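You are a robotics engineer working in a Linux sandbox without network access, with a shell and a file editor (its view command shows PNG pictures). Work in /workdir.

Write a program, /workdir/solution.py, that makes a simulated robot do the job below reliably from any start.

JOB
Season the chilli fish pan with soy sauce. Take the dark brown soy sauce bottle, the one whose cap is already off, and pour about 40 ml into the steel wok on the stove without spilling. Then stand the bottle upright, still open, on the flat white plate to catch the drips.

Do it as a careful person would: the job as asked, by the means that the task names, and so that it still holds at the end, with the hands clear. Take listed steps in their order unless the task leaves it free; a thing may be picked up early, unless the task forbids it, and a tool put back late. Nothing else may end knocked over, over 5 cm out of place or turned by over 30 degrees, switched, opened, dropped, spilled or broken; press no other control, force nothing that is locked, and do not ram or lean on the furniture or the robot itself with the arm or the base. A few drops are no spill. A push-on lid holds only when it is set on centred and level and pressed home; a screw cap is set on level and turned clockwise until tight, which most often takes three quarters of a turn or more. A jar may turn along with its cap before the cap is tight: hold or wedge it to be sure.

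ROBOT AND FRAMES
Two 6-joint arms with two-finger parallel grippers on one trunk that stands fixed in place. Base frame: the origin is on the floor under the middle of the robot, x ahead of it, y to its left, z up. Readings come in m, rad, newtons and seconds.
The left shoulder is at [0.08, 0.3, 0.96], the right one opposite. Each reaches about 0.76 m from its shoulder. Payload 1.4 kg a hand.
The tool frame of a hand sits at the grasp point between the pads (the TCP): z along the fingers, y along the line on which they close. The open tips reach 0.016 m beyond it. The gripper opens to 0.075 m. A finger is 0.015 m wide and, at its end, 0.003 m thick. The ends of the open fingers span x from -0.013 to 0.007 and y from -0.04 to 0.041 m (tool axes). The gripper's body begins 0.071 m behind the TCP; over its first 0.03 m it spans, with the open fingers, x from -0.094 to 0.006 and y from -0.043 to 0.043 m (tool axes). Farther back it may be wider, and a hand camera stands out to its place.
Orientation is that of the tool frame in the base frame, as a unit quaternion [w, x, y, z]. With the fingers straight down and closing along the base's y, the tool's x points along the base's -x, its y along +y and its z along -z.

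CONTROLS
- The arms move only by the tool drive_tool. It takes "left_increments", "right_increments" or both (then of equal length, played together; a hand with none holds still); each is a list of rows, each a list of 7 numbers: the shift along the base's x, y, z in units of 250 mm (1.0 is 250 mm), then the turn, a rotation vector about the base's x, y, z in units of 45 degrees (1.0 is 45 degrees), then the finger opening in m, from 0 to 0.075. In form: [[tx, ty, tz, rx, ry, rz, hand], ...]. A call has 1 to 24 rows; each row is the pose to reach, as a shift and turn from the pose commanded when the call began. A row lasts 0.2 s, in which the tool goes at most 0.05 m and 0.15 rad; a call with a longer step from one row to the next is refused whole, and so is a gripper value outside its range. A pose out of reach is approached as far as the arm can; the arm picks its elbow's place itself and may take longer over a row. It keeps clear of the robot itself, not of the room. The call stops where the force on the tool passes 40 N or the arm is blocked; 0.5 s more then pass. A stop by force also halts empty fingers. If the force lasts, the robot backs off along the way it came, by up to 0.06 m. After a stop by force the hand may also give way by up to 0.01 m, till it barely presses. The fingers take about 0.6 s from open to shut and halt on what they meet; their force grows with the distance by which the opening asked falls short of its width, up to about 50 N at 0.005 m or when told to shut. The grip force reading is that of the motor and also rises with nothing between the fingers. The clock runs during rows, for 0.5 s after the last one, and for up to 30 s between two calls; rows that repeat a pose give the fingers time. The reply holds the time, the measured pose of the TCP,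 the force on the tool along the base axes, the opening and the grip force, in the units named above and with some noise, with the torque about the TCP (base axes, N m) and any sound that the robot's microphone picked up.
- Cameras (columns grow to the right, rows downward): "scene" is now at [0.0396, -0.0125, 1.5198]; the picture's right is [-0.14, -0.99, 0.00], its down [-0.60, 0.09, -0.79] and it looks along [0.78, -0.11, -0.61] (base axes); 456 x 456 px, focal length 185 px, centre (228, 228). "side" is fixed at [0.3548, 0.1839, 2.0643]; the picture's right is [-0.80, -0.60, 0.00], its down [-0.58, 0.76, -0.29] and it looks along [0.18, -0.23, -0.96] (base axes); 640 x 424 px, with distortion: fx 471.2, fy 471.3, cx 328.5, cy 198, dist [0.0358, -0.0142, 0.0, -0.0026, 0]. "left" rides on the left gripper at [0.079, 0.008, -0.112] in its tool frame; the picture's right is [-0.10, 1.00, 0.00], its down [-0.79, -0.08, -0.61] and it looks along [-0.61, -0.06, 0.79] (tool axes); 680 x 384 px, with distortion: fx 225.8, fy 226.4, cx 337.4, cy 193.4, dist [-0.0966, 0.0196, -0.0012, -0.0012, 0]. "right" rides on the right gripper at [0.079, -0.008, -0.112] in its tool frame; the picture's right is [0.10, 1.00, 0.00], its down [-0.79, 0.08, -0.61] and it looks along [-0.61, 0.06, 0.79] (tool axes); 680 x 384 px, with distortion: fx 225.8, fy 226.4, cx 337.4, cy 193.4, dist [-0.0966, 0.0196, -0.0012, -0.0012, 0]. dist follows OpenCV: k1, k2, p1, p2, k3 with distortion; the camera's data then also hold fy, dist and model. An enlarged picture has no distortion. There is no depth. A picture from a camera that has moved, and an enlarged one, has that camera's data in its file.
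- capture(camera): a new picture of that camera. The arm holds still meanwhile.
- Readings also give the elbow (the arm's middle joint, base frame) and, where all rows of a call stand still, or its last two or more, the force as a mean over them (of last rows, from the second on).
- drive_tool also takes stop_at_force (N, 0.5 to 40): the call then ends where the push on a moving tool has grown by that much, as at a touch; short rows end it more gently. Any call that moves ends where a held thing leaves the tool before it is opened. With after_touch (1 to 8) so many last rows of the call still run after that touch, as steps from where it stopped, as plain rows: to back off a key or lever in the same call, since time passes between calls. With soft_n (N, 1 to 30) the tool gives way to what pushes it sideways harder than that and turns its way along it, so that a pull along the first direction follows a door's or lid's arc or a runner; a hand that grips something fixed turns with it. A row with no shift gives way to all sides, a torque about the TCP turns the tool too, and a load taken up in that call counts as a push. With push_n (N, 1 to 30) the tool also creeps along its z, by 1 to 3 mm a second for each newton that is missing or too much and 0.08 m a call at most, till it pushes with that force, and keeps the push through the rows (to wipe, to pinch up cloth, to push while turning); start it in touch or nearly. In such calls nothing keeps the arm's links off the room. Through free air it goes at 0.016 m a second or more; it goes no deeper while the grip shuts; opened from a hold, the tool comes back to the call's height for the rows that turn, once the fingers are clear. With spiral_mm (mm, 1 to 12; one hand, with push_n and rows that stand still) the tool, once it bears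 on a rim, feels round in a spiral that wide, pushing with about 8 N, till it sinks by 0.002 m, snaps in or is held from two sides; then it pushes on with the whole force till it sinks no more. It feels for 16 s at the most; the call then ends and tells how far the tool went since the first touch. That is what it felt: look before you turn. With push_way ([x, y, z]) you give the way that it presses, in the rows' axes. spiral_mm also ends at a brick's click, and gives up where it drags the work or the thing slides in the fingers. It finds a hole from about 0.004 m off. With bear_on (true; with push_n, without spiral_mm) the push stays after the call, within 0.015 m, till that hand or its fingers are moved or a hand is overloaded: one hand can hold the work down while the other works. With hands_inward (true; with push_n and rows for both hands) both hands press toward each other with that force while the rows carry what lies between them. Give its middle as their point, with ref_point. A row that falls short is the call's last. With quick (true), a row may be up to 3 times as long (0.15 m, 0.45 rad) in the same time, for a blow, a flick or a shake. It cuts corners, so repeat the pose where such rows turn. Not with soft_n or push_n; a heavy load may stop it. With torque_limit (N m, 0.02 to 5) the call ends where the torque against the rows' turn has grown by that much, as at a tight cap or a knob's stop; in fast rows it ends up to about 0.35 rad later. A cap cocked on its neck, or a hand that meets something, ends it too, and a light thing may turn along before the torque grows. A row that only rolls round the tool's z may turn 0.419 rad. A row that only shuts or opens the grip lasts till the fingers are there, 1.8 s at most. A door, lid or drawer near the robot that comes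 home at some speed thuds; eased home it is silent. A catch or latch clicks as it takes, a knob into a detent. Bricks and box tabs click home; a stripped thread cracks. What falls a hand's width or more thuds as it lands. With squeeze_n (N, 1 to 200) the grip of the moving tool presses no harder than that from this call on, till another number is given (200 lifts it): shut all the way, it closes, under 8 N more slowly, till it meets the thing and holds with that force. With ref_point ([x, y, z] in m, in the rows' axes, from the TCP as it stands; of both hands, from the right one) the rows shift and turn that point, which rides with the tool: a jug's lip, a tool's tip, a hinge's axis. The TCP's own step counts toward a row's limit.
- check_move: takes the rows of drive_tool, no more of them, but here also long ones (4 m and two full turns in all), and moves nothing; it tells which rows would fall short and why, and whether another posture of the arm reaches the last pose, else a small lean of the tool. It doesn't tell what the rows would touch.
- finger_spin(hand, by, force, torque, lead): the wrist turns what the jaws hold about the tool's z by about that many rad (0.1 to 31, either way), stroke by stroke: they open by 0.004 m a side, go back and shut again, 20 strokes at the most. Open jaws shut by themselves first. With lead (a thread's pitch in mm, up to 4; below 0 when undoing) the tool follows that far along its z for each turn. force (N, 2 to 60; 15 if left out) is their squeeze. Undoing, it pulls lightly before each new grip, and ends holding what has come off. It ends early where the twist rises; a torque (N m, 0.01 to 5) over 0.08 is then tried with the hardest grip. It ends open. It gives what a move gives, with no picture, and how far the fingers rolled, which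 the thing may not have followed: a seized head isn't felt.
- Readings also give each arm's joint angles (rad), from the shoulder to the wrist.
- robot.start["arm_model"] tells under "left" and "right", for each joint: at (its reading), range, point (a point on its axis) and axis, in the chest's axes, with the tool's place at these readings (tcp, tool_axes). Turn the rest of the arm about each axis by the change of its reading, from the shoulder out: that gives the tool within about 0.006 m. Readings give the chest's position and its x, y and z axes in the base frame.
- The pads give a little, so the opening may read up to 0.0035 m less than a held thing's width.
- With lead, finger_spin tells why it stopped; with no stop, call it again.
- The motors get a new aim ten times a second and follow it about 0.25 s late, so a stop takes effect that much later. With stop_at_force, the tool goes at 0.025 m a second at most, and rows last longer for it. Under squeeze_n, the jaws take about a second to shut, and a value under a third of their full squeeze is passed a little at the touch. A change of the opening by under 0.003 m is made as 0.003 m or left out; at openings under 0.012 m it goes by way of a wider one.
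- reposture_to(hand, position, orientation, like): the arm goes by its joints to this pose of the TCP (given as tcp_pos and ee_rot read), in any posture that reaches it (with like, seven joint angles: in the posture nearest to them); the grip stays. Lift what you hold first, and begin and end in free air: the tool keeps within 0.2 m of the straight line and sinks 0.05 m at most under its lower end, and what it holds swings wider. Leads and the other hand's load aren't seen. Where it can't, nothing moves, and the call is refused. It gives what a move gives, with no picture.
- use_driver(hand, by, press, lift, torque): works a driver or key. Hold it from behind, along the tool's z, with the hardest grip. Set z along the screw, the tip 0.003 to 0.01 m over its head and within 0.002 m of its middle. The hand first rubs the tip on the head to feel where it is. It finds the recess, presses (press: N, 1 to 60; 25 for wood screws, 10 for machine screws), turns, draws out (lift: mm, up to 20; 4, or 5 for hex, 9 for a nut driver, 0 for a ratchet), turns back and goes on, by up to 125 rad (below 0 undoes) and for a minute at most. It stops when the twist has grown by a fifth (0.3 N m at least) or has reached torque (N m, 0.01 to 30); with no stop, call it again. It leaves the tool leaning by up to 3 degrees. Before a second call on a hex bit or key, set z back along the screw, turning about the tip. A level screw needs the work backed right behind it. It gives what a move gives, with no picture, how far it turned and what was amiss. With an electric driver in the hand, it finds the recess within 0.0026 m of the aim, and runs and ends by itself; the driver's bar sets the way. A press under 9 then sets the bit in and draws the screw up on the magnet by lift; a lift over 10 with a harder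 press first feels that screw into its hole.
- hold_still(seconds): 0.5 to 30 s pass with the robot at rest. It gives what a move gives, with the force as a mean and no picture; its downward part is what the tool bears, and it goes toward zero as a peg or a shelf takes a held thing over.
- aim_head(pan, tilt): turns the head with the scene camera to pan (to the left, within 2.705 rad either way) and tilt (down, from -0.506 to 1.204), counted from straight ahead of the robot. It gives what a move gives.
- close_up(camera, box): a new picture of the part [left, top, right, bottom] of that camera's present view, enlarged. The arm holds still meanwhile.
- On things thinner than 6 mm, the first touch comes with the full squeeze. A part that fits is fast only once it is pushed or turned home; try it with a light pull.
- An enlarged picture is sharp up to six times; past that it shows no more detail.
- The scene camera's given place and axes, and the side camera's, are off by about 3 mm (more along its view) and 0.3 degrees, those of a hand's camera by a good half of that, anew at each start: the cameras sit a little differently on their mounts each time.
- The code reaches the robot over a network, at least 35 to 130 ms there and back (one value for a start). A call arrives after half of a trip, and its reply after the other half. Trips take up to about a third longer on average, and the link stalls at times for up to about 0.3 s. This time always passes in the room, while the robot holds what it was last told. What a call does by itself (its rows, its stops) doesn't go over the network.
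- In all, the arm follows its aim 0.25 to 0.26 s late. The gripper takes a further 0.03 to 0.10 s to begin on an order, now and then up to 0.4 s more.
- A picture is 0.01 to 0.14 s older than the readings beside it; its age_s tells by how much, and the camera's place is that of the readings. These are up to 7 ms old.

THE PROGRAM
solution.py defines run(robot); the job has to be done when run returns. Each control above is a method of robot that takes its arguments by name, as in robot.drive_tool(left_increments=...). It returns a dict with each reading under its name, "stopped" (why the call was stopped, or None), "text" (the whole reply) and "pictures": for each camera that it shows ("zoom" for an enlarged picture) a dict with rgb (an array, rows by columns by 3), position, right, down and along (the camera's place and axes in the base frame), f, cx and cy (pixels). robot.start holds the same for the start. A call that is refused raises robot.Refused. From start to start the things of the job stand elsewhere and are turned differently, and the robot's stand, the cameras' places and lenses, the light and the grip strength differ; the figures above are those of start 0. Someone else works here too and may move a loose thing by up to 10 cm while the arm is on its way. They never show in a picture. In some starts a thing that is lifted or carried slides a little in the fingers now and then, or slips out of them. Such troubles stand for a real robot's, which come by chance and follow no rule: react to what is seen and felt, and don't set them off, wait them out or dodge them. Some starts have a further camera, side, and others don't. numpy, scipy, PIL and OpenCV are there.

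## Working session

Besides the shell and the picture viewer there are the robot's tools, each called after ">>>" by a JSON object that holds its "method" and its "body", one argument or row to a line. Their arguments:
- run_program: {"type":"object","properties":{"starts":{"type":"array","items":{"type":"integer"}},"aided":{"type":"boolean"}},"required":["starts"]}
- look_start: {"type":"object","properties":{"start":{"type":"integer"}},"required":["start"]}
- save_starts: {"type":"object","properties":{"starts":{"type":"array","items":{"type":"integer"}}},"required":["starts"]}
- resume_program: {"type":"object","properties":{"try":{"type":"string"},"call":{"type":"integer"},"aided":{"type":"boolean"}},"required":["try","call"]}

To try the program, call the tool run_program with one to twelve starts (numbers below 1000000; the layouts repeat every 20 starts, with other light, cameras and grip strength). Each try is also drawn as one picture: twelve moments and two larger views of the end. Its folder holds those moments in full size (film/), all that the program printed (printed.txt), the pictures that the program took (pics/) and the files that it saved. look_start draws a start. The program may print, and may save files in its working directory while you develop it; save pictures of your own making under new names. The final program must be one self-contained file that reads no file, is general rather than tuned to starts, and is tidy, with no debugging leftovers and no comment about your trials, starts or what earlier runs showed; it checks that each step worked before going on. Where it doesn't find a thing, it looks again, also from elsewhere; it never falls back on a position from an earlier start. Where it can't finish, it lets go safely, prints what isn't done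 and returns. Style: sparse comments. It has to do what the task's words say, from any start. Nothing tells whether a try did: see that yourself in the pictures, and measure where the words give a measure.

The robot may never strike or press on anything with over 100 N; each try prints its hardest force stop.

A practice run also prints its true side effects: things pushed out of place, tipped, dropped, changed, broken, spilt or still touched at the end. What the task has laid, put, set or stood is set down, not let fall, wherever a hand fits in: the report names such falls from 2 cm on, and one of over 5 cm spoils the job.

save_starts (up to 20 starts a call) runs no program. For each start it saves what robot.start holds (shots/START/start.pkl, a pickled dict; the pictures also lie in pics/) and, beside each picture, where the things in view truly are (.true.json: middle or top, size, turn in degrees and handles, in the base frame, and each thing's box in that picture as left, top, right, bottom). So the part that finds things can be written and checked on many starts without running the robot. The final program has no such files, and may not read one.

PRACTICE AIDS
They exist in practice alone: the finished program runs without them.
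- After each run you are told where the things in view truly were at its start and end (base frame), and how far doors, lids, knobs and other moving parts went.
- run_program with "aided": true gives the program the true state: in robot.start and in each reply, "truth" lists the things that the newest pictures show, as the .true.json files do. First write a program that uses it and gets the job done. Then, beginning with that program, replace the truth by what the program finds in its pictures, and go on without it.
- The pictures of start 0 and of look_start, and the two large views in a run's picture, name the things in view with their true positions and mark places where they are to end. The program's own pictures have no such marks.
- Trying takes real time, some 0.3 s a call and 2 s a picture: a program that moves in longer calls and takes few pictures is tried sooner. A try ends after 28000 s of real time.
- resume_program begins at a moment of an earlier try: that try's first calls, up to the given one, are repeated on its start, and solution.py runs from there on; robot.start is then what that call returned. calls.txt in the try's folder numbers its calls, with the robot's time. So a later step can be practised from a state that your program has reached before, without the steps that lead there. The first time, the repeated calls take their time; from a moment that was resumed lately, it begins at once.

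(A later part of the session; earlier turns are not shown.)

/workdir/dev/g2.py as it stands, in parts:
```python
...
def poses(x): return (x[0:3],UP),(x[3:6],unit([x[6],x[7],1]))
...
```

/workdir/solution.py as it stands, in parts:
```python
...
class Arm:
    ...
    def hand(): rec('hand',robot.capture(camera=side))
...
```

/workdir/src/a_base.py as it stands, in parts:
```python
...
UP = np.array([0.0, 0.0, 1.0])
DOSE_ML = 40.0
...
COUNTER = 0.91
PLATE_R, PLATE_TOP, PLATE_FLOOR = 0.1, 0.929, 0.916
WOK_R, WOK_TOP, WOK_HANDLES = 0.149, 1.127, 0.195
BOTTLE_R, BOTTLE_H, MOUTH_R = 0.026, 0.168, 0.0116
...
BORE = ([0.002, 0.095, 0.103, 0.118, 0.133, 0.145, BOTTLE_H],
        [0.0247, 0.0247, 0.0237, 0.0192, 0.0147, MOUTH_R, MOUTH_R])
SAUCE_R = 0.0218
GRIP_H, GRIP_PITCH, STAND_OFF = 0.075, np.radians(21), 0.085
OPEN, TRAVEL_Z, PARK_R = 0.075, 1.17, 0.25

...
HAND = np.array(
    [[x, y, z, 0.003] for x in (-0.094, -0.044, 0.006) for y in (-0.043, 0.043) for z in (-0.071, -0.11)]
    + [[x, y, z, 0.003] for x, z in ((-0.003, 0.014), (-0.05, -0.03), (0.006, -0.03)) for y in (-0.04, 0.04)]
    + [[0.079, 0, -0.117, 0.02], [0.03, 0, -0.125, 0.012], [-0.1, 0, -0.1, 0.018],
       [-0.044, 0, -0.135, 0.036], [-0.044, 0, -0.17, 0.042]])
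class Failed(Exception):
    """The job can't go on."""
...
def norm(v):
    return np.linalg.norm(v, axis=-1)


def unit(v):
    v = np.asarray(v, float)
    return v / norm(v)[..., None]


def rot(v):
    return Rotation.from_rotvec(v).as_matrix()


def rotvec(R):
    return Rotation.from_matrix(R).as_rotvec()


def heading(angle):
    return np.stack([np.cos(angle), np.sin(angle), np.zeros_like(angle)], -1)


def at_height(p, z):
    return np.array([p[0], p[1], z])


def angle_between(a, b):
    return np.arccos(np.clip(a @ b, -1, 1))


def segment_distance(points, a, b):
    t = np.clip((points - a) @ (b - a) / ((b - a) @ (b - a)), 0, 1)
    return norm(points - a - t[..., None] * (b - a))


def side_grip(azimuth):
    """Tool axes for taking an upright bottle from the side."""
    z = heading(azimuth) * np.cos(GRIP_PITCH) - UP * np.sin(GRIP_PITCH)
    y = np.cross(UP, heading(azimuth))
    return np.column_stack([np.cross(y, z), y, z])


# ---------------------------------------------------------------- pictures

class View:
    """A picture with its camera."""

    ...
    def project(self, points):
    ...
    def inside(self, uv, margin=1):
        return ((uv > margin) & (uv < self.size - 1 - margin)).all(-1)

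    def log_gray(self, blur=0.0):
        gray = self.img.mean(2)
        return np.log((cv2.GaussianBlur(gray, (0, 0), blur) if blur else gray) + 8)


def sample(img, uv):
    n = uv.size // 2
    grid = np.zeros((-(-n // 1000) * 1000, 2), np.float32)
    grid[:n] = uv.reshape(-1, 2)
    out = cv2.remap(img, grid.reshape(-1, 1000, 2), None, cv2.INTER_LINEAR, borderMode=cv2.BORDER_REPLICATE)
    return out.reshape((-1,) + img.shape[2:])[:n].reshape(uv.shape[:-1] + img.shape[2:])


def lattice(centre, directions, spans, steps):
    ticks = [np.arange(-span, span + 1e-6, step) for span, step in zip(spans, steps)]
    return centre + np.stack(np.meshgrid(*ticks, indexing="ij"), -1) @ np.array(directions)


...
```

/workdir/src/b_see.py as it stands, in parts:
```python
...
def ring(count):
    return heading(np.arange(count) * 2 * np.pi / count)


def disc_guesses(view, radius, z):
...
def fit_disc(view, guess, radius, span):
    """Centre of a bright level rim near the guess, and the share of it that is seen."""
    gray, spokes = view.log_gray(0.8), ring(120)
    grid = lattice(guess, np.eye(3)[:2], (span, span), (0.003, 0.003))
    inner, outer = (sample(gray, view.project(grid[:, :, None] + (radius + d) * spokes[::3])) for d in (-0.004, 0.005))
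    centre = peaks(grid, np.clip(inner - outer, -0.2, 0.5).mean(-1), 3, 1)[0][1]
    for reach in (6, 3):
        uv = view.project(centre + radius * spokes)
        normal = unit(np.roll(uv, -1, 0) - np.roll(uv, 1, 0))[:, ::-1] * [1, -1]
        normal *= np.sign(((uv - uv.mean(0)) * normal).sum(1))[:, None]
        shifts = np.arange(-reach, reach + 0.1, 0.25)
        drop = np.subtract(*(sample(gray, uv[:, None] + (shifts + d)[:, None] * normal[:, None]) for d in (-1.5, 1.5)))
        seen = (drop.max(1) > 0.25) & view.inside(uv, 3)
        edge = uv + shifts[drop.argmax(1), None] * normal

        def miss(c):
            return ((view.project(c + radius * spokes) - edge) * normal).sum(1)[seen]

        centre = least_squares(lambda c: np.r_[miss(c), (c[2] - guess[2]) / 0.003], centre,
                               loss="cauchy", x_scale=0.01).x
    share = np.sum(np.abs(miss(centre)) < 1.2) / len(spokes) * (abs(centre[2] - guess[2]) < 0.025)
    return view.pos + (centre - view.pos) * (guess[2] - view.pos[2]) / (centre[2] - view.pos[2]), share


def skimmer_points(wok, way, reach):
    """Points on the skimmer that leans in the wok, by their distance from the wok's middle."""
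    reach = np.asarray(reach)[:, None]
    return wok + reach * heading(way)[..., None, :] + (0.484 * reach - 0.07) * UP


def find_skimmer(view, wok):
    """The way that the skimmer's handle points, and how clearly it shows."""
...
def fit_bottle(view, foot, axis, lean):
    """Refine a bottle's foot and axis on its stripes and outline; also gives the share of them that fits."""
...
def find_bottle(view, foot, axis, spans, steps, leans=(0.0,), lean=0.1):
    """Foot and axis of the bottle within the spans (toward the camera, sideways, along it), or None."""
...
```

View /workdir/dev/s.png

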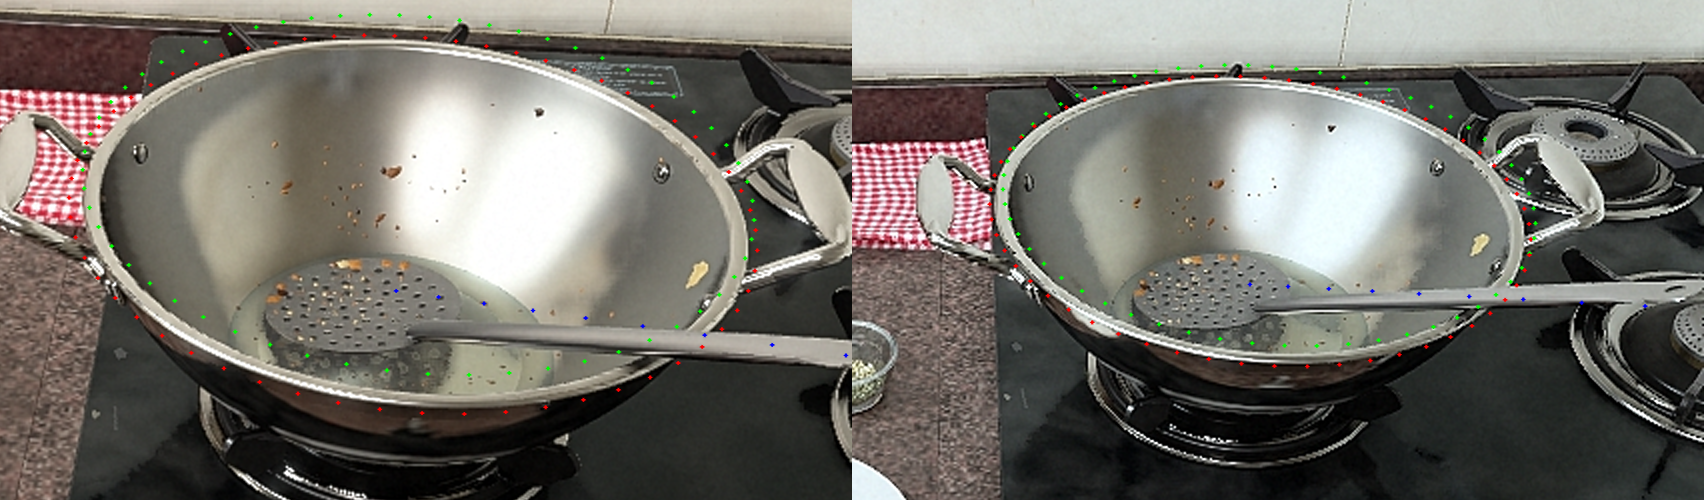

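```bash
cd /workdir; python - <<'E'
s=open('src/a_base.py').read()
s=s.replace("WOK_R, WOK_TOP, WOK_HANDLES = 0.149, 1.127, 0.195","WOK_R, WOK_RIM = 0.149, 1.116\nHANDLES_R, HANDLES_TOP = 0.2, 1.131")
s=s.replace("OPEN, TRAVEL_Z, PARK_R = 0.075, 1.17, 0.25","OPEN, PARK_R, PARK_Z, CARRY_Z = 0.075, 0.25, 1.17, 1.05")
s=s.replace('''def side_grip(azimuth):''','''def along_sight(view, point, z):
    """The point at height z that the camera sees in line with this one."""
    return view.pos + (point - view.pos) * (z - view.pos[2]) / (point[2] - view.pos[2])


def side_grip(azimuth):''')
s=s.replace('''    return np.column_stack([np.cross(y, z), y, z])

''','''    return np.column_stack([np.cross(y, z), y, z])


# The bottle's foot and axis in tool axes, as it is meant to sit in the hand.
GRIP = side_grip(0.0).T @ [-0.003, 0.0, -GRIP_H], side_grip(0.0).T @ UP

''')
open('src/a_base.py','w').write(s)
s=open('src/b_see.py').read()
s=s.replace("""    return view.pos + (centre - view.pos) * (guess[2] - view.pos[2]) / (centre[2] - view.pos[2]), share
""","""    return along_sight(view, centre, guess[2]), share
""")
s=s.replace('''    reach = np.asarray(reach)[:, None]
    return wok + reach * heading(way)[..., None, :] + (0.484 * reach - 0.07) * UP
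''','''    rise = np.interp(reach, [0.02, 0.18, 0.255], [-0.072, 0.03, 0.064])
    return wok + np.asarray(reach)[:, None] * heading(way)[..., None, :] + rise[:, None] * UP
''')
s+='''# ---------------------------------------------------------------- sauce

def sauce_ml(level, tilt):
    """What the bottle holds at this tilt with the sauce's surface this high above its foot's middle."""
    heights = np.linspace(BORE[0][0], BOTTLE_H, 200)
    radii = np.interp(heights, *BORE)
    y = np.clip((level - heights * np.cos(tilt)) / np.sin(tilt) / radii, -1, 1)
    return 1e6 * np.mean(radii ** 2 * (np.arccos(-y) + y * np.sqrt(1 - y * y))) * (heights[-1] - heights[0])


def brim_tilt(ml):
    """The tilt at which this much sauce reaches the lip."""
    def excess(tilt):
        return sauce_ml(BOTTLE_H * np.cos(tilt) - MOUTH_R * np.sin(tilt), tilt) - np.clip(ml, 2, 215)

    return brentq(excess, 0.5, 2.2)


def see_sauce(view, foot, axis, up):
    """The ml in the tilted bottle, from the sauce's edge between its foot and its label; None if unclear."""
    tilt, top = angle_between(axis, up), unit(up - (up @ axis) * axis)
    near = np.cross(axis, top) * np.sign(np.cross(axis, top) @ (view.pos - foot))
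    heights = np.arange(0.0065, 0.0245, 0.0005)
    levels = np.arange(-0.019, 0.0205, 0.0001) * np.sin(tilt) + heights[0] * np.cos(tilt)
    y = (levels[:, None] - heights * np.cos(tilt)) / np.sin(tilt)
    depth = np.sqrt(np.maximum(SAUCE_R ** 2 - y * y, 0))
    uv = view.project(foot + heights[:, None] * axis + y[..., None] * top + depth[..., None] * near)
    strip = sample(view.log_gray(0.8), uv)
    matt = grey_opening(strip, (19, 1))
    end = matt[:, :4].mean(1)
    dark, bright = np.percentile(end, [8, 92])
    rough = np.cumsum(np.clip((dark + bright) / 2 - end, -0.3, 0.3)).argmax()
    if bright - dark < 0.45 or not 40 < rough < len(levels) - 30:
        return None
    usable = ~maximum_filter1d(strip - matt > 0.3, 7, axis=0) & view.inside(uv)
    shade = uniform_filter1d((strip * usable).sum(1), 13) / np.maximum(uniform_filter1d(usable.sum(1) * 1.0, 13), 1e-3)
    near_edge = np.arange(rough - 30, rough + 15)
    step = shade[near_edge + 7] - shade[near_edge - 7]
    return sauce_ml(levels[near_edge[step.argmax()]], tilt) if 0.15 < step.max() < 2.5 else None


'''
open('src/b_see.py','w').write(s)
E
cat > src/c_arm.py <<'E'
# ---------------------------------------------------------------- looking round

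class Eyes:
    """Finds things with the head's camera, and with the side camera where there is one."""

    def __init__(self, robot):
        self.robot = robot
        self.pan = robot.start["head pan, tilt"][0]
        self.views = {c: View(p) for c, p in robot.start["pictures"].items() if c in ("scene", "side")}

    def outlooks(self, thorough):
        yield "scene"
        if thorough:
            if "side" in self.views:
                yield "side"
            for turn in (0.5, -0.5, 0.0):
                self.robot.aim_head(pan=self.pan + turn, tilt=0.75)
                yield "scene"

    def zoom(self, camera, points):
        view = self.views[camera]
        uv = view.project(points)
        half = np.clip(np.ptp(uv, axis=0).max() / 2, view.size.min() / 12, view.size.min() / 2)
        middle = np.clip((uv.min(0) + uv.max(0)) / 2, half, view.size - half)
        box = [int(round(v)) for v in (*(middle - half), *(middle + half))]
        return View(self.robot.close_up(camera=camera, box=box)["pictures"]["zoom"])

    def search(self, guesses, confirm, near, thorough):
        if near is not None and (found := confirm("scene", near)) is not None:
            return found
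        for camera in self.outlooks(thorough):
            self.views[camera] = View(self.robot.capture(camera=camera)["pictures"][camera])
            for guess in guesses(self.views[camera]):
                if (found := confirm(camera, guess)) is not None:
                    return found
        return None

    def bottle(self, near=None, thorough=True):
        """Foot of the standing bottle."""
        def confirm(camera, guess):
            view = self.zoom(camera, guess[None] + 0.06 * UP)
            found = find_bottle(view, guess, UP, (0.11, 0.11, 0), (0.001, 0.002, 1), lean=0.005)
            if found and abs(found[0][2] - COUNTER) < 0.03 and found[1][2] > 0.99:
                return along_sight(view, found[0], guess[2])

        return self.search(bottle_guesses, confirm, near, thorough)

    def plate(self, near=None, thorough=True):
        """Middle of the plate's rim."""
        def confirm(camera, guess):
            view = self.zoom(camera, guess + (PLATE_R + 0.1) * ring(8))
            centre, share = fit_disc(view, guess, PLATE_R, 0.11)
            inner, outer = (sample(view.log_gray(2), view.project(centre + k * PLATE_R * ring(40))) for k in (0.6, 1.2))
            if share > 0.35 and np.mean(inner - outer > 0.5) > 0.35:
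                return centre

        return self.search(lambda view: disc_guesses(view, PLATE_R, PLATE_TOP), confirm, near, thorough)

    def wok(self, near=None, thorough=True):
        """Middle of the wok's rim, and the way that the skimmer in it points."""
        def confirm(camera, guess):
            view = self.zoom(camera, guess + 0.25 * ring(8))
            centre, share = fit_disc(view, guess, WOK_R, 0.08)
            if share > 0.4:
                way, clearness = find_skimmer(view, centre)
                return Wok(centre, way) if clearness > 0.12 else None

        return self.search(lambda view: disc_guesses(view, WOK_R, WOK_RIM), confirm, near, thorough)


class Wok:
    def __init__(self, centre, skimmer_way):
        self.centre = centre
        self.skimmer = skimmer_points(centre, skimmer_way, [-0.03, 0.26])

    def clearance(self, balls):
        """Room between each ball and the wok with its stove, the skimmer or the counter."""
        points = balls[:, :3]
        out, above = norm(points[:, :2] - self.centre[:2]) - HANDLES_R, points[:, 2] - HANDLES_TOP
        room = np.where((out > 0) & (above > 0), np.hypot(out, above), np.maximum(out, above))
        room = np.minimum(room, segment_distance(points, *self.skimmer) - 0.025)
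        return np.minimum(room, points[:, 2] - COUNTER) - balls[:, 3]


# ---------------------------------------------------------------- arm

class Arm:
    """One arm. Its q and its poses are the true ones: the readings plus joint offsets learnt by sight."""

    def __init__(self, robot, side):
        self.robot, self.side = robot, side
        start = robot.start
        model, chest, origin = start["arm_model"][side], np.array(start["chest axes"]).T, start["chest position"]
        self.used = np.flatnonzero(norm(np.array(model["axis"])) > 0.5)
        self.zero = np.array(model["at"])[self.used]
        self.low, self.high = np.array(model["range"])[self.used].T
        self.points = np.array(model["point"])[self.used] @ chest.T + origin
        self.axes = unit(np.array(model["axis"])[self.used] @ chest.T)
        self.tcp = chest @ model["tcp"] + origin
        self.tool = Rotation.from_matrix(chest @ np.array(model["tool_axes"]).T).as_matrix()
        self.offset, self.sightings = np.zeros(6), []
        self.opening, self.held = OPEN, None
        self.note(start)
        (p, R), self.camera = self.fk(self.read)[:2], View(start["pictures"][side])
        self.camera.pos, self.camera.axes = R.T @ (self.camera.pos - p), R.T @ self.camera.axes

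    @property
    def q(self):
        return self.read + self.offset

    def fk(self, q):
        """TCP, tool axes, and each joint's point and axis."""
        R, shift, points, axes = np.eye(3), np.zeros(3), [], []
        for point, axis, turn in zip(self.points, self.axes, rot(self.axes * (q - self.zero)[:, None])):
            points.append(R @ point + shift)
            axes.append(R @ axis)
            shift, R = shift + R @ (point - turn @ point), R @ turn
        return R @ self.tcp + shift, R @ self.tool, np.array(points), np.array(axes)

    def ik(self, p, R):
        q = self.posture(p)
        for _ in range(60):
            p0, R0, points, axes = self.fk(q)
            error = np.r_[p - p0, 0.25 * rotvec(R @ R0.T)]
            if norm(error) < 2e-4:
                return q
            J = np.vstack([np.cross(axes, p0 - points).T, 0.25 * axes.T])
            step = np.linalg.solve(J.T @ J + 1e-4 * np.eye(6), J.T @ error)
            q = np.clip(q + step * min(1, 0.4 / np.abs(step).max()), self.low + self.offset, self.high + self.offset)
        return None

    def azimuth(self, p):
        return np.arctan2(p[1] - self.points[0, 1], p[0] - self.points[0, 0])

    def posture(self, p):
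        """A posture that points toward p, elbow up."""
        return np.array([self.azimuth(p) * self.axes[0, 2], 0.2, 1.7, 0.0, np.pi / 2, 0.0])

    def placed(self, bottle, q=None):
        """A bottle's foot and axis from tool axes into the base frame."""
        p, R = self.fk(self.q if q is None else q)[:2]
        return p + R @ bottle[0], R @ bottle[1]

    def in_tool(self, foot, axis):
        p, R = self.fk(self.q)[:2]
        return R.T @ (foot - p), R.T @ axis

    def balls(self, q):
        p, R, points, _ = self.fk(q)
        parts = [np.c_[p + HAND[:, :3] @ R.T, HAND[:, 3]], np.c_[np.linspace(points[2], points[3], 7), np.full(7, 0.04)]]
        if self.held:
            middles = self.held[0] + np.outer([0.012, 0.05, 0.1, 0.155], self.held[1])
            parts.append(np.c_[p + middles @ R.T, [0.028, 0.026, 0.026, 0.017]])
        return np.vstack(parts)

    def learn(self, seen, foot):
        """Fit the joint offsets so that the bottle seen from the hand stands upright at this foot."""
        self.sightings = self.sightings[-2:] + [(self.read, seen, foot)]

        def misfit(offset):
            parts = [offset / np.radians([0.7, 1, 1, 2, 2, 2]) / 3]
            for read, bottle, place in self.sightings:
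                f, a = self.placed(bottle, read + offset)
                parts += [(f - place) / [0.02, 0.02, 0.008], a[:2] / 0.05]
            return np.concatenate(parts)

        self.offset = least_squares(misfit, self.offset, loss="cauchy", x_scale=0.01).x

    def look(self, around=None):
        """A picture from the hand, enlarged round some points if given; all in tool axes."""
        if around is None:
            view = View(self.robot.capture(camera=self.side)["pictures"][self.side])
        else:
            uv = np.clip(self.camera.project(around), 0, self.camera.size)
            box = [int(v) for v in (*uv.min(0), *uv.max(0))]
            view = View(self.robot.close_up(camera=self.side, box=box)["pictures"]["zoom"])
        view.pos, view.axes = self.camera.pos, self.camera.axes
        return view

    def note(self, reply):
        self.read = np.array(reply[self.side + "_joint angles"])[self.used]
        self.gap = reply[self.side + "_finger_gap"]
        if self.held and self.gap < 0.035:
            self.held = None
            raise Slipped
        if reply.get("stopped"):
            raise Failed(f"the arm was stopped ({reply['stopped']})")

    def wait(self, seconds):
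        self.note(self.robot.hold_still(seconds=seconds))

    def drive(self, poses, **options):
        """Drive through poses as they are to read."""
        p0, R0 = self.fk(self.read)[:2]
        for first in range(0, len(poses), 24):
            part = poses[first:first + 24]
            rows = [np.r_[(p - p0) / 0.25, rotvec(R @ R0.T) / (np.pi / 4), self.opening].tolist() for p, R in part]
            self.note(self.robot.drive_tool(**{self.side + "_increments": rows}, **options))
            p0, R0 = part[-1]

    def sweep(self, pose_at, pace):
        """Drive along pose_at(0..1), easing in and out."""
        marks = [pose_at(t) for t in np.linspace(0, 1, 21)]
        need = max(max(norm(p - p0) / 0.04, norm(rotvec(R @ R0.T)) / 0.12) for (p0, R0), (p, R) in zip(marks, marks[1:]))
        count = max(1, int(np.ceil(20 * need * 1.5 / pace)))
        t = np.arange(1, count + 1) / count
        self.drive([pose_at(s) for s in t * t * (3 - 2 * t)])

    def follow(self, path, pace=1.0):
        """Follow path(0..1) in joint space."""
        self.sweep(lambda t: self.fk(path(t) - self.offset)[:2], pace)

    def turn_joints(self, change, pace=1.0):
        q = self.q
        self.follow(lambda t: q + t * change, pace)

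    def line(self, p, R, pace=1.0):
        q = self.ik(p, R)
        if q is None:
            raise Failed(f"the {self.side} arm doesn't reach {np.round(p, 2)}")
        (p0, R0), (p1, R1) = self.fk(self.read)[:2], self.fk(q - self.offset)[:2]
        self.sweep(lambda t: (p0 + t * (p1 - p0), rot(t * rotvec(R1 @ R0.T)) @ R0), pace)

    def fingers(self, opening):
        self.opening = opening
        self.drive([self.fk(self.read)[:2]] * 5)


# ---------------------------------------------------------------- planning

def upright_pose(bottle, foot, azimuth):
    """The tool's pose that has the bottle (given in tool axes) standing at the foot."""
    R = side_grip(azimuth) @ rot(np.cross(bottle[1], GRIP[1]))
    return foot - R @ bottle[0], R


def best_azimuth(arm, bottle, foot, wok):
    """The hand's heading at a standing place that keeps it clear of the stove on its way in and out."""
    def worth(turn):
        azimuth, room = arm.azimuth(foot) + turn, 0.04
        for shift in (0 * UP, (CARRY_Z - foot[2]) * UP, -STAND_OFF * side_grip(azimuth)[:, 2]):
            q = arm.ik(*upright_pose(bottle, foot + shift, azimuth))
            if q is None:
                return -1.0
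            room = min(room, wok.clearance(arm.balls(q) + [0, 0, 0.03, 0]).min())
        return room - 0.02 * abs(turn)

    return arm.azimuth(foot) + max((0.0, -0.2, 0.2, -0.4, 0.4), key=worth)


def plan_pour(arm, wok):
    """Joint angles with the bottle nearly level and its lip over the wok, and the wrist's turn that tilts it on."""
    hand_side = np.sign(arm.azimuth(arm.fk(arm.q)[0]) - arm.azimuth(wok.centre))
    roll = hand_side * np.sign(arm.axes[5] @ arm.tool[:, 2]) * np.eye(6)[5]
    front = unit(UP - arm.held[1][2] * arm.held[1])
    head, tip = (at_height(p, WOK_RIM) for p in wok.skimmer)

    def cost(q):
        foot, axis = arm.placed(arm.held, q)
        lip = foot + BOTTLE_H * axis
        landing = at_height(lip + 0.01 * axis, WOK_RIM)
        off = norm(landing - wok.centre)
        to_skimmer = min(segment_distance(landing, head, tip) - 0.008, norm(landing - head) - 0.05)
        room = np.concatenate([wok.clearance(arm.balls(q + turn * roll)) for turn in (-0.3, 0.0, 0.12)])
        return np.r_[200 * (axis[2] - 0.07), 25 * ((arm.fk(q)[1] @ front)[2] + 0.07), 20 * (lip[2] - 1.18),
                     8 * off, 100 * max(0, off - 0.08), 60 * max(0, 0.025 - to_skimmer),
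                     5 * max(0, 0.95 - q[2]), 40 * max(0, 0.65 - q[2]), 0.4 * (q[4] - np.pi / 2),
                     150 * np.maximum(0, 0.02 - room), 10 * np.maximum(0, np.r_[arm.low + 0.25 - q, q - arm.high + 0.25])]

    starts = [arm.posture(wok.centre) + 1.5 * roll + [0, 0.2, -0.3, 0, yaw, 0] for yaw in (-0.4, 0.4)]
    q = min((least_squares(cost, q, max_nfev=40) for q in starts), key=lambda fit: fit.cost).x
    foot, axis = arm.placed(arm.held, q)
    if norm((foot + BOTTLE_H * axis - wok.centre)[:2]) > WOK_R - 0.025 or wok.clearance(arm.balls(q)).min() < 0.008:
        raise Failed("the arm doesn't reach over the wok")
    return q, roll


def plan_route(arm, goal, wok):
    """A curve in joint space that keeps clear of the wok and tilts the bottle no further than at its ends."""
    start, steps = arm.q, np.linspace(0, 1, 14)[1:-1, None]

    def curve(knots, t):
        return (1 - t) ** 3 * start + 3 * t * (1 - t) * ((1 - t) * knots[:6] + t * knots[6:]) + t ** 3 * goal

    def room(q):
        return wok.clearance(arm.balls(q))

    def tilt(q):
        return angle_between(arm.placed(arm.held, q)[1], UP)

    need = np.minimum(0.045, np.minimum(room(start) + 0.08 * steps, room(goal) + 0.08 * (1 - steps)))
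    most, straight = max(tilt(start), tilt(goal)), np.r_[2 * start + goal, start + 2 * goal] / 3

    def cost(knots):
        path = curve(knots, steps)
        return np.r_[knots - straight, 100 * np.maximum(0, need - [room(q) for q in path]).ravel(),
                     [10 * max(0, tilt(q) - most) for q in path], 10 * np.maximum(0, min(0.8, start[2], goal[2]) - path[:, 2]),
                     10 * np.maximum(0, np.r_[arm.low + 0.1 - path, path - arm.high + 0.1]).ravel()]

    knots = least_squares(cost, straight, max_nfev=15).x
    return lambda t: curve(knots, t)


E
cat > src/d_job.py <<'E'
# ---------------------------------------------------------------- the job

class Job:
    def __init__(self, robot):
        self.robot, self.eyes = robot, Eyes(robot)
        self.arm = self.bottle = self.plate = self.wok = None
        self.poured, self.on_plate = 0.0, False

    def run(self):
        self.survey()
        for _ in range(5):
            try:
                self.pick_up()
                if self.poured < DOSE_ML - 4:
                    self.pour()
                self.stand_on_plate()
            except Slipped:
                print("The bottle slipped out of the fingers.")
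                self.let_go()
            self.bottle = self.find(self.eyes.bottle, self.bottle, "the bottle standing")
            self.plate = self.find(self.eyes.plate, self.plate, "the plate")
            self.on_plate = norm((self.bottle - self.plate)[:2]) < 0.045
            if self.on_plate and self.poured >= DOSE_ML - 4:
                return
        raise Failed("too many tries")

    def find(self, finder, near, name):
        """Look for a thing; if it doesn't show, swing the raised arm aside and look again."""
        found = finder(near)
        for swing in (0.3, -0.3) if self.arm else ():
            if found is None:
                change = swing * np.eye(6)[0]
                if self.wok is None or self.wok.clearance(self.arm.balls(self.arm.q + change)).min() > 0.03:
                    self.arm.turn_joints(change, 0.6)
                    found = finder(near)
                    self.arm.turn_joints(-change, 0.6)
        if found is None:
            raise Failed(f"I can't find {name}")
        return found

    def survey(self):
        arms = [Arm(self.robot, side) for side in ("left", "right")]
        self.bottle, self.plate, wok = self.eyes.bottle(), self.eyes.plate(), self.eyes.wok(thorough=False)
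        if self.bottle is None or self.plate is None:
            for arm in arms:
                self.park(arm)
            self.bottle = self.find(self.eyes.bottle, self.bottle, "the bottle")
            self.plate = self.find(self.eyes.plate, self.plate, "the plate")
        goals = [(self.bottle, 0.0), (self.plate, 0.0)] + ([(wok.centre, 0.15)] if wok else [])
        self.arm = min(arms, key=lambda arm: max(norm((p - arm.points[0])[:2]) - short for p, short in goals))
        self.park(self.arm)
        self.park(self.arm, self.arm.azimuth(self.bottle))
        self.wok = self.find(self.eyes.wok, wok and wok.centre, "the wok")

    @staticmethod
    def park(arm, azimuth=None):
        if azimuth is None:
            azimuth = arm.azimuth(arm.fk(arm.q)[0])
        arm.line(at_height(arm.points[0] + PARK_R * heading(azimuth), PARK_Z), side_grip(azimuth))

    def back_off(self):
        p, R = self.arm.fk(self.arm.q)[:2]
        R = side_grip(np.arctan2(R[1, 2], R[0, 2]))
        back = next((p - d * R[:, 2] for d in (STAND_OFF, 0.05) if self.arm.ik(p - d * R[:, 2], R) is not None), p)
        self.arm.line(back, R, 0.6)
        self.arm.line(at_height(back, max(back[2], PARK_Z)), R)

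    def let_go(self):
        self.arm.held = None
        self.arm.fingers(OPEN)
        self.back_off()
        self.park(self.arm)

    def sight_bottle(self, expected):
        """The bottle as the hand's camera sees it, in tool axes, or None."""
        view = self.arm.look()
        *pose, share = fit_bottle(view, *expected, 0.1)
        if share > 0.75:
            return pose
        return find_bottle(view, *expected, (0.035, 0.042, 0.045), (0.005, 0.0035, 0.0013), (-0.1, -0.033, 0.033, 0.1))

    def pick_up(self):
        arm = self.arm
        for _ in range(5):
            azimuth = best_azimuth(arm, GRIP, self.bottle, self.wok)
            p, R = upright_pose(GRIP, self.bottle, azimuth)
            arm.line(at_height(p - STAND_OFF * R[:, 2], PARK_Z), R)
            before, self.bottle = self.bottle, self.find(self.eyes.bottle, self.bottle, "the bottle")
            if norm(self.bottle - before) > 0.015:
                continue
            if self.close_in(azimuth):
                arm.fingers(0.0)
                if 0.042 < arm.gap < 0.056 and (held := self.sight_bottle(GRIP)):
                    arm.held, self.on_plate = held, False
                    arm.line(*upright_pose(held, at_height(arm.placed(held)[0], CARRY_Z), azimuth), 0.5)
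                    return
                arm.fingers(OPEN)
            self.back_off()
            self.bottle = self.find(self.eyes.bottle, self.bottle, "the bottle")
        raise Failed("I can't get hold of the bottle")

    def close_in(self, azimuth):
        """Bring the open fingers round the bottle, steering by the hand's camera."""
        arm, foot = self.arm, self.bottle
        if norm((foot - self.plate)[:2]) < PLATE_R:
            self.bottle = at_height(foot, PLATE_FLOOR)
        for stand_off, tolerance in ((STAND_OFF, 0.015), (0.04, 0.008), (0.0, 0.004)):
            for _ in range(3):
                p, R = upright_pose(GRIP, foot, azimuth)
                arm.line(p - stand_off * R[:, 2], R, 0.6)
                seen = self.sight_bottle(arm.in_tool(foot, UP))
                if seen is None or norm((arm.placed(seen)[0] - self.bottle)[:2]) > 0.03:
                    return False
                arm.learn(seen, self.bottle)
                foot = arm.placed(seen)[0]
                error = seen[0] + GRIP_H * (seen[1] - GRIP[1]) - GRIP[0] - [0, 0, stand_off]
                if norm(error * [0.6, 1, 0.6]) < tolerance:
                    break
        return norm(error * [0.6, 1, 0.6]) < 0.009

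    def check_grip(self):
        """Follow the bottle if it has slid in the fingers; tells how far its lip went."""
        old, new = self.arm.held, self.sight_bottle(self.arm.held)
        if new is None:
            return 0.0
        # The pads fix the bottle between them, so only a slide in their plane is taken over.
        foot, axis = (np.array([n[0], o[1], n[2]]) for n, o in zip(new, old))
        moved = max(norm(foot - old[0] + height * (axis - old[1])) for height in (0, BOTTLE_H))
        if moved > 0.002:
            self.arm.held = foot, unit(axis)
        return moved

    def tilt(self):
        return angle_between(self.arm.placed(self.arm.held)[1], UP)

    def reach_over_wok(self):
        self.check_grip()
        for _ in range(3):
            q, roll = plan_pour(self.arm, self.wok)
            goal = q - 0.3 * roll
            self.arm.follow(plan_route(self.arm, goal, self.wok), 0.6)
            self.arm.turn_joints(goal - self.arm.q, 0.3)
            before, self.wok = self.wok, self.eyes.wok(self.wok.centre, thorough=False)
            if self.wok is None or norm(self.wok.centre - before.centre) < 0.015:
                self.wok = before
            if self.check_grip() < 0.008 and self.wok is before:
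                break
        return roll

    def gauge(self, settle):
        """The ml in the tilted bottle, or None."""
        self.arm.wait(settle)
        self.check_grip()
        foot, axis = self.arm.held
        corners = lattice(foot + 0.014 * axis, [axis, [0, 1, 0]], (0.022, 0.034), (0.044, 0.068)).reshape(-1, 3)
        return see_sauce(self.arm.look(corners), foot, axis, self.arm.in_tool(UP, UP)[1])

    def tilt_to(self, tilt, roll):
        self.arm.turn_joints((tilt - self.tilt()) * roll, 0.4)

    def gauge_below_brim(self, ml, margins, roll):
        """The ml in the bottle, taken at several tilts that let nothing out."""
        readings = []
        for margin in np.radians(margins):
            self.tilt_to(brim_tilt(ml) - margin, roll)
            if (reading := self.gauge(1.2)) is not None:
                readings.append(reading)
                ml = np.median(readings)
        if not readings:
            raise Failed("I can't see the sauce's level")
        return ml

    def pour(self):
        roll = self.reach_over_wok()
        while (ml := self.gauge(0.8)) is None:
            if self.tilt() > np.radians(82):
                raise Failed("I can't see the sauce's level")
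            self.tilt_to(self.tilt() + np.radians(2.5), roll)
        ml = self.gauge_below_brim(ml + 8, (5, 4, 3, 2), roll)
        full = ml + self.poured
        for _ in range(3):
            ml = self.gauge_below_brim(self.trickle(ml, full, roll), (3, 4, 5), roll)
            self.poured = full - ml
            if self.poured >= DOSE_ML - 3 or ml < 5:
                break
        print(f"Poured {self.poured:.0f} of {full:.0f} ml.")
        if self.poured < DOSE_ML - 4:
            raise Failed("too little sauce came out")

    def trickle(self, ml, full, roll):
        """Tilt on in small steps, watching the level, till the dose has run out; gives the ml left."""
        limit, flow, blind = brim_tilt(full - DOSE_ML) + np.radians(2.5), 0.0, 0
        self.tilt_to(brim_tilt(ml), roll)
        for _ in range(60):
            left = DOSE_ML - (full - ml)
            if left < 0.5 + flow / 2 or blind > 3:
                break
            step = flow < np.clip(left / 5, 0.5, 4.0) and self.tilt() < limit
            if step:
                self.arm.turn_joints(np.radians(0.8 if left > 12 else 0.45) * roll, 0.1)
            reading = self.gauge(0.8 if step else 0.6)
            if reading is None or not -6 < ml - reading < 20:
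                reading, blind = ml - flow, blind + 1
            flow, ml = max(ml - reading, 0.0), reading
            self.poured = full - ml
        return ml

    def hover(self, foot):
        """Carry the bottle upright to above a place; gives the hand's heading there."""
        self.check_grip()
        azimuth = best_azimuth(self.arm, self.arm.held, foot, self.wok)
        q = self.arm.ik(*upright_pose(self.arm.held, at_height(foot, CARRY_Z), azimuth))
        if q is None:
            raise Failed(f"the arm doesn't reach {np.round(foot, 2)}")
        self.arm.follow(plan_route(self.arm, q, self.wok), 0.6)
        self.check_grip()
        return azimuth

    def stand_on_plate(self):
        for _ in range(4):
            spot = at_height(self.plate, PLATE_FLOOR)
            azimuth = self.hover(spot)
            self.plate = self.find(self.eyes.plate, self.plate, "the plate")
            if norm((self.plate - spot)[:2]) < 0.02:
                self.arm.line(*upright_pose(self.arm.held, spot + 0.035 * UP, azimuth), 0.5)
                if (seen := self.eyes.plate(self.plate, thorough=False)) is not None:
                    self.plate = seen
                if norm((self.plate - spot)[:2]) < 0.02:
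                    return self.set_down(spot, azimuth)
                self.arm.line(*upright_pose(self.arm.held, at_height(spot, CARRY_Z), azimuth), 0.5)
        raise Failed("the plate doesn't stay in its place")

    def set_down(self, spot, azimuth):
        """Lower the bottle till the hand stops following, then let go and draw back."""
        arm, stalls = self.arm, 0
        self.check_grip()
        arm.line(*upright_pose(arm.held, spot + 0.015 * UP, azimuth), 0.3)
        for _ in range(20):
            height = arm.placed(arm.held)[0][2]
            arm.line(*upright_pose(arm.held, at_height(spot, height - 0.003), azimuth))
            lower = arm.placed(arm.held)[0][2]
            stalls = stalls + 1 if height - lower < 0.001 else 0
            if stalls >= (2 if lower < spot[2] + 0.01 else 5) or lower < spot[2] - 0.02:
                break
        self.bottle = spot
        self.let_go()

    def give_up(self):
        """Stand a held bottle down, on the plate or else where it came from, and clear the hand."""
        for spot in (at_height(self.plate, PLATE_FLOOR), self.bottle):
            if self.arm.held:
                try:
                    self.set_down(spot, self.hover(spot))
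                    self.on_plate = spot[2] == PLATE_FLOOR
                except (Failed, Slipped, self.robot.Refused) as trouble:
                    print(f"Couldn't stand the bottle down: {trouble}")


def run(robot):
    job = Job(robot)
    try:
        job.run()
        print("Done: the bottle stands open on the plate.")
    except (Failed, robot.Refused) as trouble:
        if job.arm:
            job.give_up()
        print(f"Not done: {trouble}. Poured {job.poured:.0f} of {DOSE_ML:.0f} ml;",
              "the bottle is on the plate." if job.on_plate else "the bottle is not on the plate.")
E
cat > dev/wrap.py <<'E'


# ---- dev logging
import pickle as _pk, sys as _sys, traceback as _tb
_LOG=[]; _N=[0]; _job=[None]
class _Proxy:
    def __init__(s,r): s._r=r; s.start=r.start; s.Refused=r.Refused
    def __getattr__(s,name):
        def f(**kw):
            _N[0]+=1; r=getattr(s._r,name)(**kw); a=_job[0] and _job[0].arm
            st=[fr.name for fr in _tb.extract_stack()[-9:-1]]
            _LOG.append(dict(n=_N[0],call=name,kw=kw,stack=st,reply={k:v for k,v in r.items() if k!='pictures'},offset=a and a.offset.copy(),held=a and a.held))
            return r
        return f
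def _spy(name,keep=lambda a:None):
    g=globals(); fn=g[name]
    def f(*a,**k):
        r=fn(*a,**k); _LOG.append(dict(n=_N[0],fn=name,args=keep(a),out=r)); return r
    g[name]=f
for _n in ('fit_disc','find_skimmer','find_bottle','fit_bottle'): _spy(_n,lambda a:a[1:3])
_spy('see_sauce',lambda a:(a[1:],a[0].pos,a[0].axes)); _spy('plan_pour'); _spy('best_azimuth')
_run=run; _init=Job.__init__
def _i(s,r): _job[0]=s; _init(s,r)
Job.__init__=_i
def run(robot):
    try: _run(_Proxy(robot))
    finally: _pk.dump(dict(start={k:v for k,v in robot.start.items()},log=_LOG),open('log.pkl','wb'))
E
cat > dev/build.sh <<'E'
cd /workdir; cat src/a_base.py src/b_see.py src/c_arm.py src/d_job.py > dev/main.py
if [ "$1" = final ]; then cp dev/main.py solution.py; else cat dev/main.py dev/wrap.py $1 > solution.py; fi
E
sh dev/build.sh
cat > dev/lib.py <<'E'
exec(open('/workdir/dev/main.py').read())
import json,time,glob,pickle,sys
from PIL import Image
np.set_printoptions(precision=4,suppress=True,linewidth=170)
def load(f):
    d=json.load(open(f+'.json')); d['rgb']=np.array(Image.open(f+'.png').convert('RGB')); return View(d)
def truth(s): return {t['name']:t for c in ('scene','side') for t in json.load(open(f'shots/{s}/pics/000_{c}.true.json'))['things']}
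def save(ims,cols,name='dev/s.png'):
    H=max(i.shape[0] for i in ims);w=max(i.shape[1] for i in ims)
    S=np.zeros((H*((len(ims)+cols-1)//cols),w*cols,3),np.uint8)
    for k,i in enumerate(ims): S[(k//cols)*H:(k//cols)*H+i.shape[0],(k%cols)*w:(k%cols)*w+i.shape[1]]=i
    cv2.imwrite(name,S[:,:,::-1])
class Stub:
    def __init__(s,start): s.start=start
E
cat > dev/t5.py <<'E'
exec(open('dev/lib.py').read())
for s in range(20):
    st=pickle.load(open(f'shots/{s}/start.pkl','rb')); T=truth(s)
    w=at_height(T['steel kadai']['centre'],WOK_RIM); p=at_height(T['serving plate']['centre'],PLATE_FLOOR); b=at_height(T['soy sauce bottle']['centre'],COUNTER)
    wok=Wok(w,np.radians(T['steel skimmer']['yaw']))
    arms=[Arm(Stub(st),x) for x in ('left','right')]
    arm=min(arms,key=lambda arm:max(norm((x-arm.points[0])[:2])-k for x,k in ((b,0),(p,0),(w,.15))))
    t=time.time(); az=best_azimuth(arm,GRIP,b,wok); P,R=upright_pose(GRIP,b,az)
    ok=[arm.ik(x,R) is not None for x in (P,P-STAND_OFF*R[:,2],at_height(P-STAND_OFF*R[:,2],PARK_Z),P-0.13*R[:,2])]
    arm.held=GRIP; arm.read=arm.ik(*upright_pose(GRIP,at_height(b,CARRY_Z),az))
    try: q,roll=plan_pour(arm,wok)
    except Failed as e: print(s,e); continue
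    f,a=arm.placed(GRIP,q); lip=f+BOTTLE_H*a; d=lip-w
    path=plan_route(arm,q-0.3*roll,wok); c1=min(wok.clearance(arm.balls(path(t))).min() for t in np.linspace(0,1,40))
    arm.read=q-0.1*roll; az2=best_azimuth(arm,GRIP,p,wok); q2=arm.ik(*upright_pose(GRIP,at_height(p,CARRY_Z),az2))
    path=plan_route(arm,q2,wok); c2=min(wok.clearance(arm.balls(path(t))).min() for t in np.linspace(0,1,40))
    c3=wok.clearance(arm.balls(arm.ik(*upright_pose(GRIP,p,az2)))+[0,0,.03,0]).min()
    front=unit(UP-GRIP[1][2]*GRIP[1])
    print(s,arm.side,'%d%d%d%d'%tuple(ok),'turn %.1f %.1f'%(az-arm.azimuth(b),az2-arm.azimuth(p)),q.round(2),'r %.3f dir %d z %.3f beta %.1f'%(norm(d[:2]),(np.degrees(np.arctan2(d[1],d[0]))-T['steel skimmer']['yaw']+180)%360-180,lip[2],-np.degrees((arm.fk(q)[1]@front)[2])),'cl %.3f %.3f %.3f'%(c1,c2,c3),'%.1fs'%(time.time()-t))
print([round(np.degrees(brim_tilt(m)),1) for m in (0,20,60,90,130,170,200,230)])
E
python dev/t5.py
```

```text
0 left 1111 turn 0.0 0.0 [ 0.55  0.84  0.64  0.13  2.04 -1.49] r 0.116 dir -81 z 1.211 beta 0.7 cl 0.014 0.024 0.020 0.9s
1 left 1111 turn 0.0 0.0 [ 0.53  0.63  0.92  0.11  1.94 -1.5 ] r 0.081 dir -74 z 1.219 beta 3.9 cl 0.019 0.034 0.020 0.9s
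2 left 1111 turn 0.0 0.0 [ 0.65  0.83  0.65  0.14  1.97 -1.49] r 0.103 dir -80 z 1.214 beta 1.2 cl 0.013 0.028 0.020 0.9s
3 left 1111 turn 0.0 0.0 [ 0.51  0.63  0.93  0.11  1.87 -1.5 ] r 0.080 dir -75 z 1.219 beta 3.9 cl 0.019 0.023 0.020 1.0s
4 left 1111 turn 0.0 0.0 [ 0.52  0.63  0.92  0.11  1.9  -1.5 ] r 0.080 dir -74 z 1.219 beta 3.9 cl 0.019 0.034 0.020 0.8s
5 left 1111 turn 0.0 0.0 [ 0.52  0.63  0.92  0.11  1.9  -1.5 ] r 0.080 dir -75 z 1.219 beta 3.9 cl 0.019 0.034 0.020 0.9s
6 right 1111 turn 0.0 -0.2 [-0.3  -0.25  2.01 -0.1   1.39  1.51] r 0.080 dir -96 z 1.211 beta 4.0 cl 0.020 0.026 0.020 0.9s
7 right 1111 turn 0.0 -0.2 [-0.19 -0.17  1.95 -0.12  1.42  1.52] r 0.080 dir -94 z 1.211 beta 4.0 cl 0.020 0.026 0.020 0.9s
8 left 1111 turn 0.0 0.0 [ 0.6   0.75  0.74  0.16  1.98 -1.49] r 0.087 dir -77 z 1.218 beta 3.1 cl 0.017 0.033 0.020 1.0s
9 left 1111 turn 0.0 0.0 [ 0.39  0.64  0.95  0.08  2.   -1.49] r 0.087 dir -114 z 1.211 beta 4.0 cl 0.020 0.026 0.020 1.0s
10 left 1111 turn 0.0 0.0 [ 0.53  0.63  0.92  0.11  1.94 -1.5 ] r 0.081 dir -74 z 1.219 beta 3.9 cl 0.019 0.034 0.020 0.8s
11 left 1111 turn 0.0 0.0 [ 0.53  0.63  0.93  0.11  1.94 -1.49] r 0.081 dir -74 z 1.219 beta 3.9 cl 0.019 0.034 0.020 0.9s
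12 right 1111 turn 0.0 -0.2 [-0.19 -0.17  1.95 -0.12  1.42  1.52] r 0.080 dir -94 z 1.211 beta 4.0 cl 0.020 0.026 0.020 0.9s
13 left 1111 turn 0.0 0.0 [ 0.59  0.75  0.74  0.16  1.98 -1.49] r 0.088 dir -79 z 1.218 beta 3.1 cl 0.017 0.024 0.020 0.9s
14 left 1111 turn 0.0 0.0 [ 0.53  0.63  0.93  0.11  1.92 -1.5 ] r 0.081 dir -74 z 1.219 beta 3.9 cl 0.019 0.034 0.020 0.9s
15 left 1111 turn 0.0 0.0 [ 0.52  0.63  0.92  0.11  1.9  -1.5 ] r 0.080 dir -74 z 1.219 beta 3.9 cl 0.019 0.023 0.020 0.9s
16 right 1111 turn 0.0 -0.2 [-0.1  -0.07  1.86 -0.13  1.44  1.52] r 0.079 dir -93 z 1.211 beta 4.0 cl 0.020 0.026 0.020 0.8s
17 right 1111 turn 0.0 -0.4 [-0.44 -0.01  1.78 -0.1   1.55  1.53] r 0.039 dir 38 z 1.220 beta 4.0 cl 0.019 0.024 0.020 1.0s
18 left 1111 turn 0.0 0.0 [ 0.52  0.63  0.93  0.11  1.91 -1.5 ] r 0.080 dir -74 z 1.219 beta 3.9 cl 0.019 0.034 0.020 0.9s
19 left 1111 turn 0.0 0.0 [ 0.59  0.75  0.74  0.16  1.98 -1.49] r 0.088 dir -79 z 1.218 beta 3.1 cl 0.017 0.033 0.020 1.0s
[np.float64(97.2), np.float64(93.0), np.float64(88.6), np.float64(85.9), np.float64(82.3), np.float64(78.5), np.float64(74.3), np.float64(70.7)]
```

```bash
cd /workdir; python - <<'E'
s=open('src/c_arm.py').read()
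s=s.replace("""    head, tip = (at_height(p, WOK_RIM) for p in wok.skimmer)
""","""    head, across = at_height(wok.skimmer[0], WOK_RIM), unit(np.cross(UP, wok.skimmer[1] - wok.skimmer[0]))
    across *= np.sign(across @ (arm.fk(arm.q)[0] - wok.centre))
""").replace("min(segment_distance(landing, head, tip) - 0.008, norm(landing - head) - 0.05)","min((landing - head) @ across - 0.008, norm(landing - head) - 0.05)")
open('src/c_arm.py','w').write(s)
E
sh dev/build.sh; python dev/t5.py | awk '{print $1,$(NF-14),$(NF-12),$(NF-11),$(NF-10),$(NF-9)}' | tr '\n' ';'
```

```text
0 2.04 r 0.116 dir -81;1 -1.5 r 0.081 dir -74;2 1.97 r 0.103 dir -80;3 -1.5 r 0.080 dir -75;4 -1.5 r 0.080 dir -74;5 -1.5 r 0.080 dir -75;6 1.39 r 0.080 dir -96;7 1.42 r 0.080 dir -94;8 1.98 r 0.087 dir -77;9 2. r 0.087 dir -114;10 -1.5 r 0.081 dir -74;11 1.94 r 0.081 dir -74;12 1.42 r 0.080 dir -94;13 1.98 r 0.088 dir -79;14 -1.5 r 0.081 dir -74;15 -1.5 r 0.080 dir -74;16 1.44 r 0.079 dir -93;17 1.39 r 0.080 dir -95;18 -1.5 r 0.080 dir -74;19 1.98 r 0.088 dir -79;awk: cmd. line:1: (FILENAME=- FNR=21) fatal: attempt to access field -6
```

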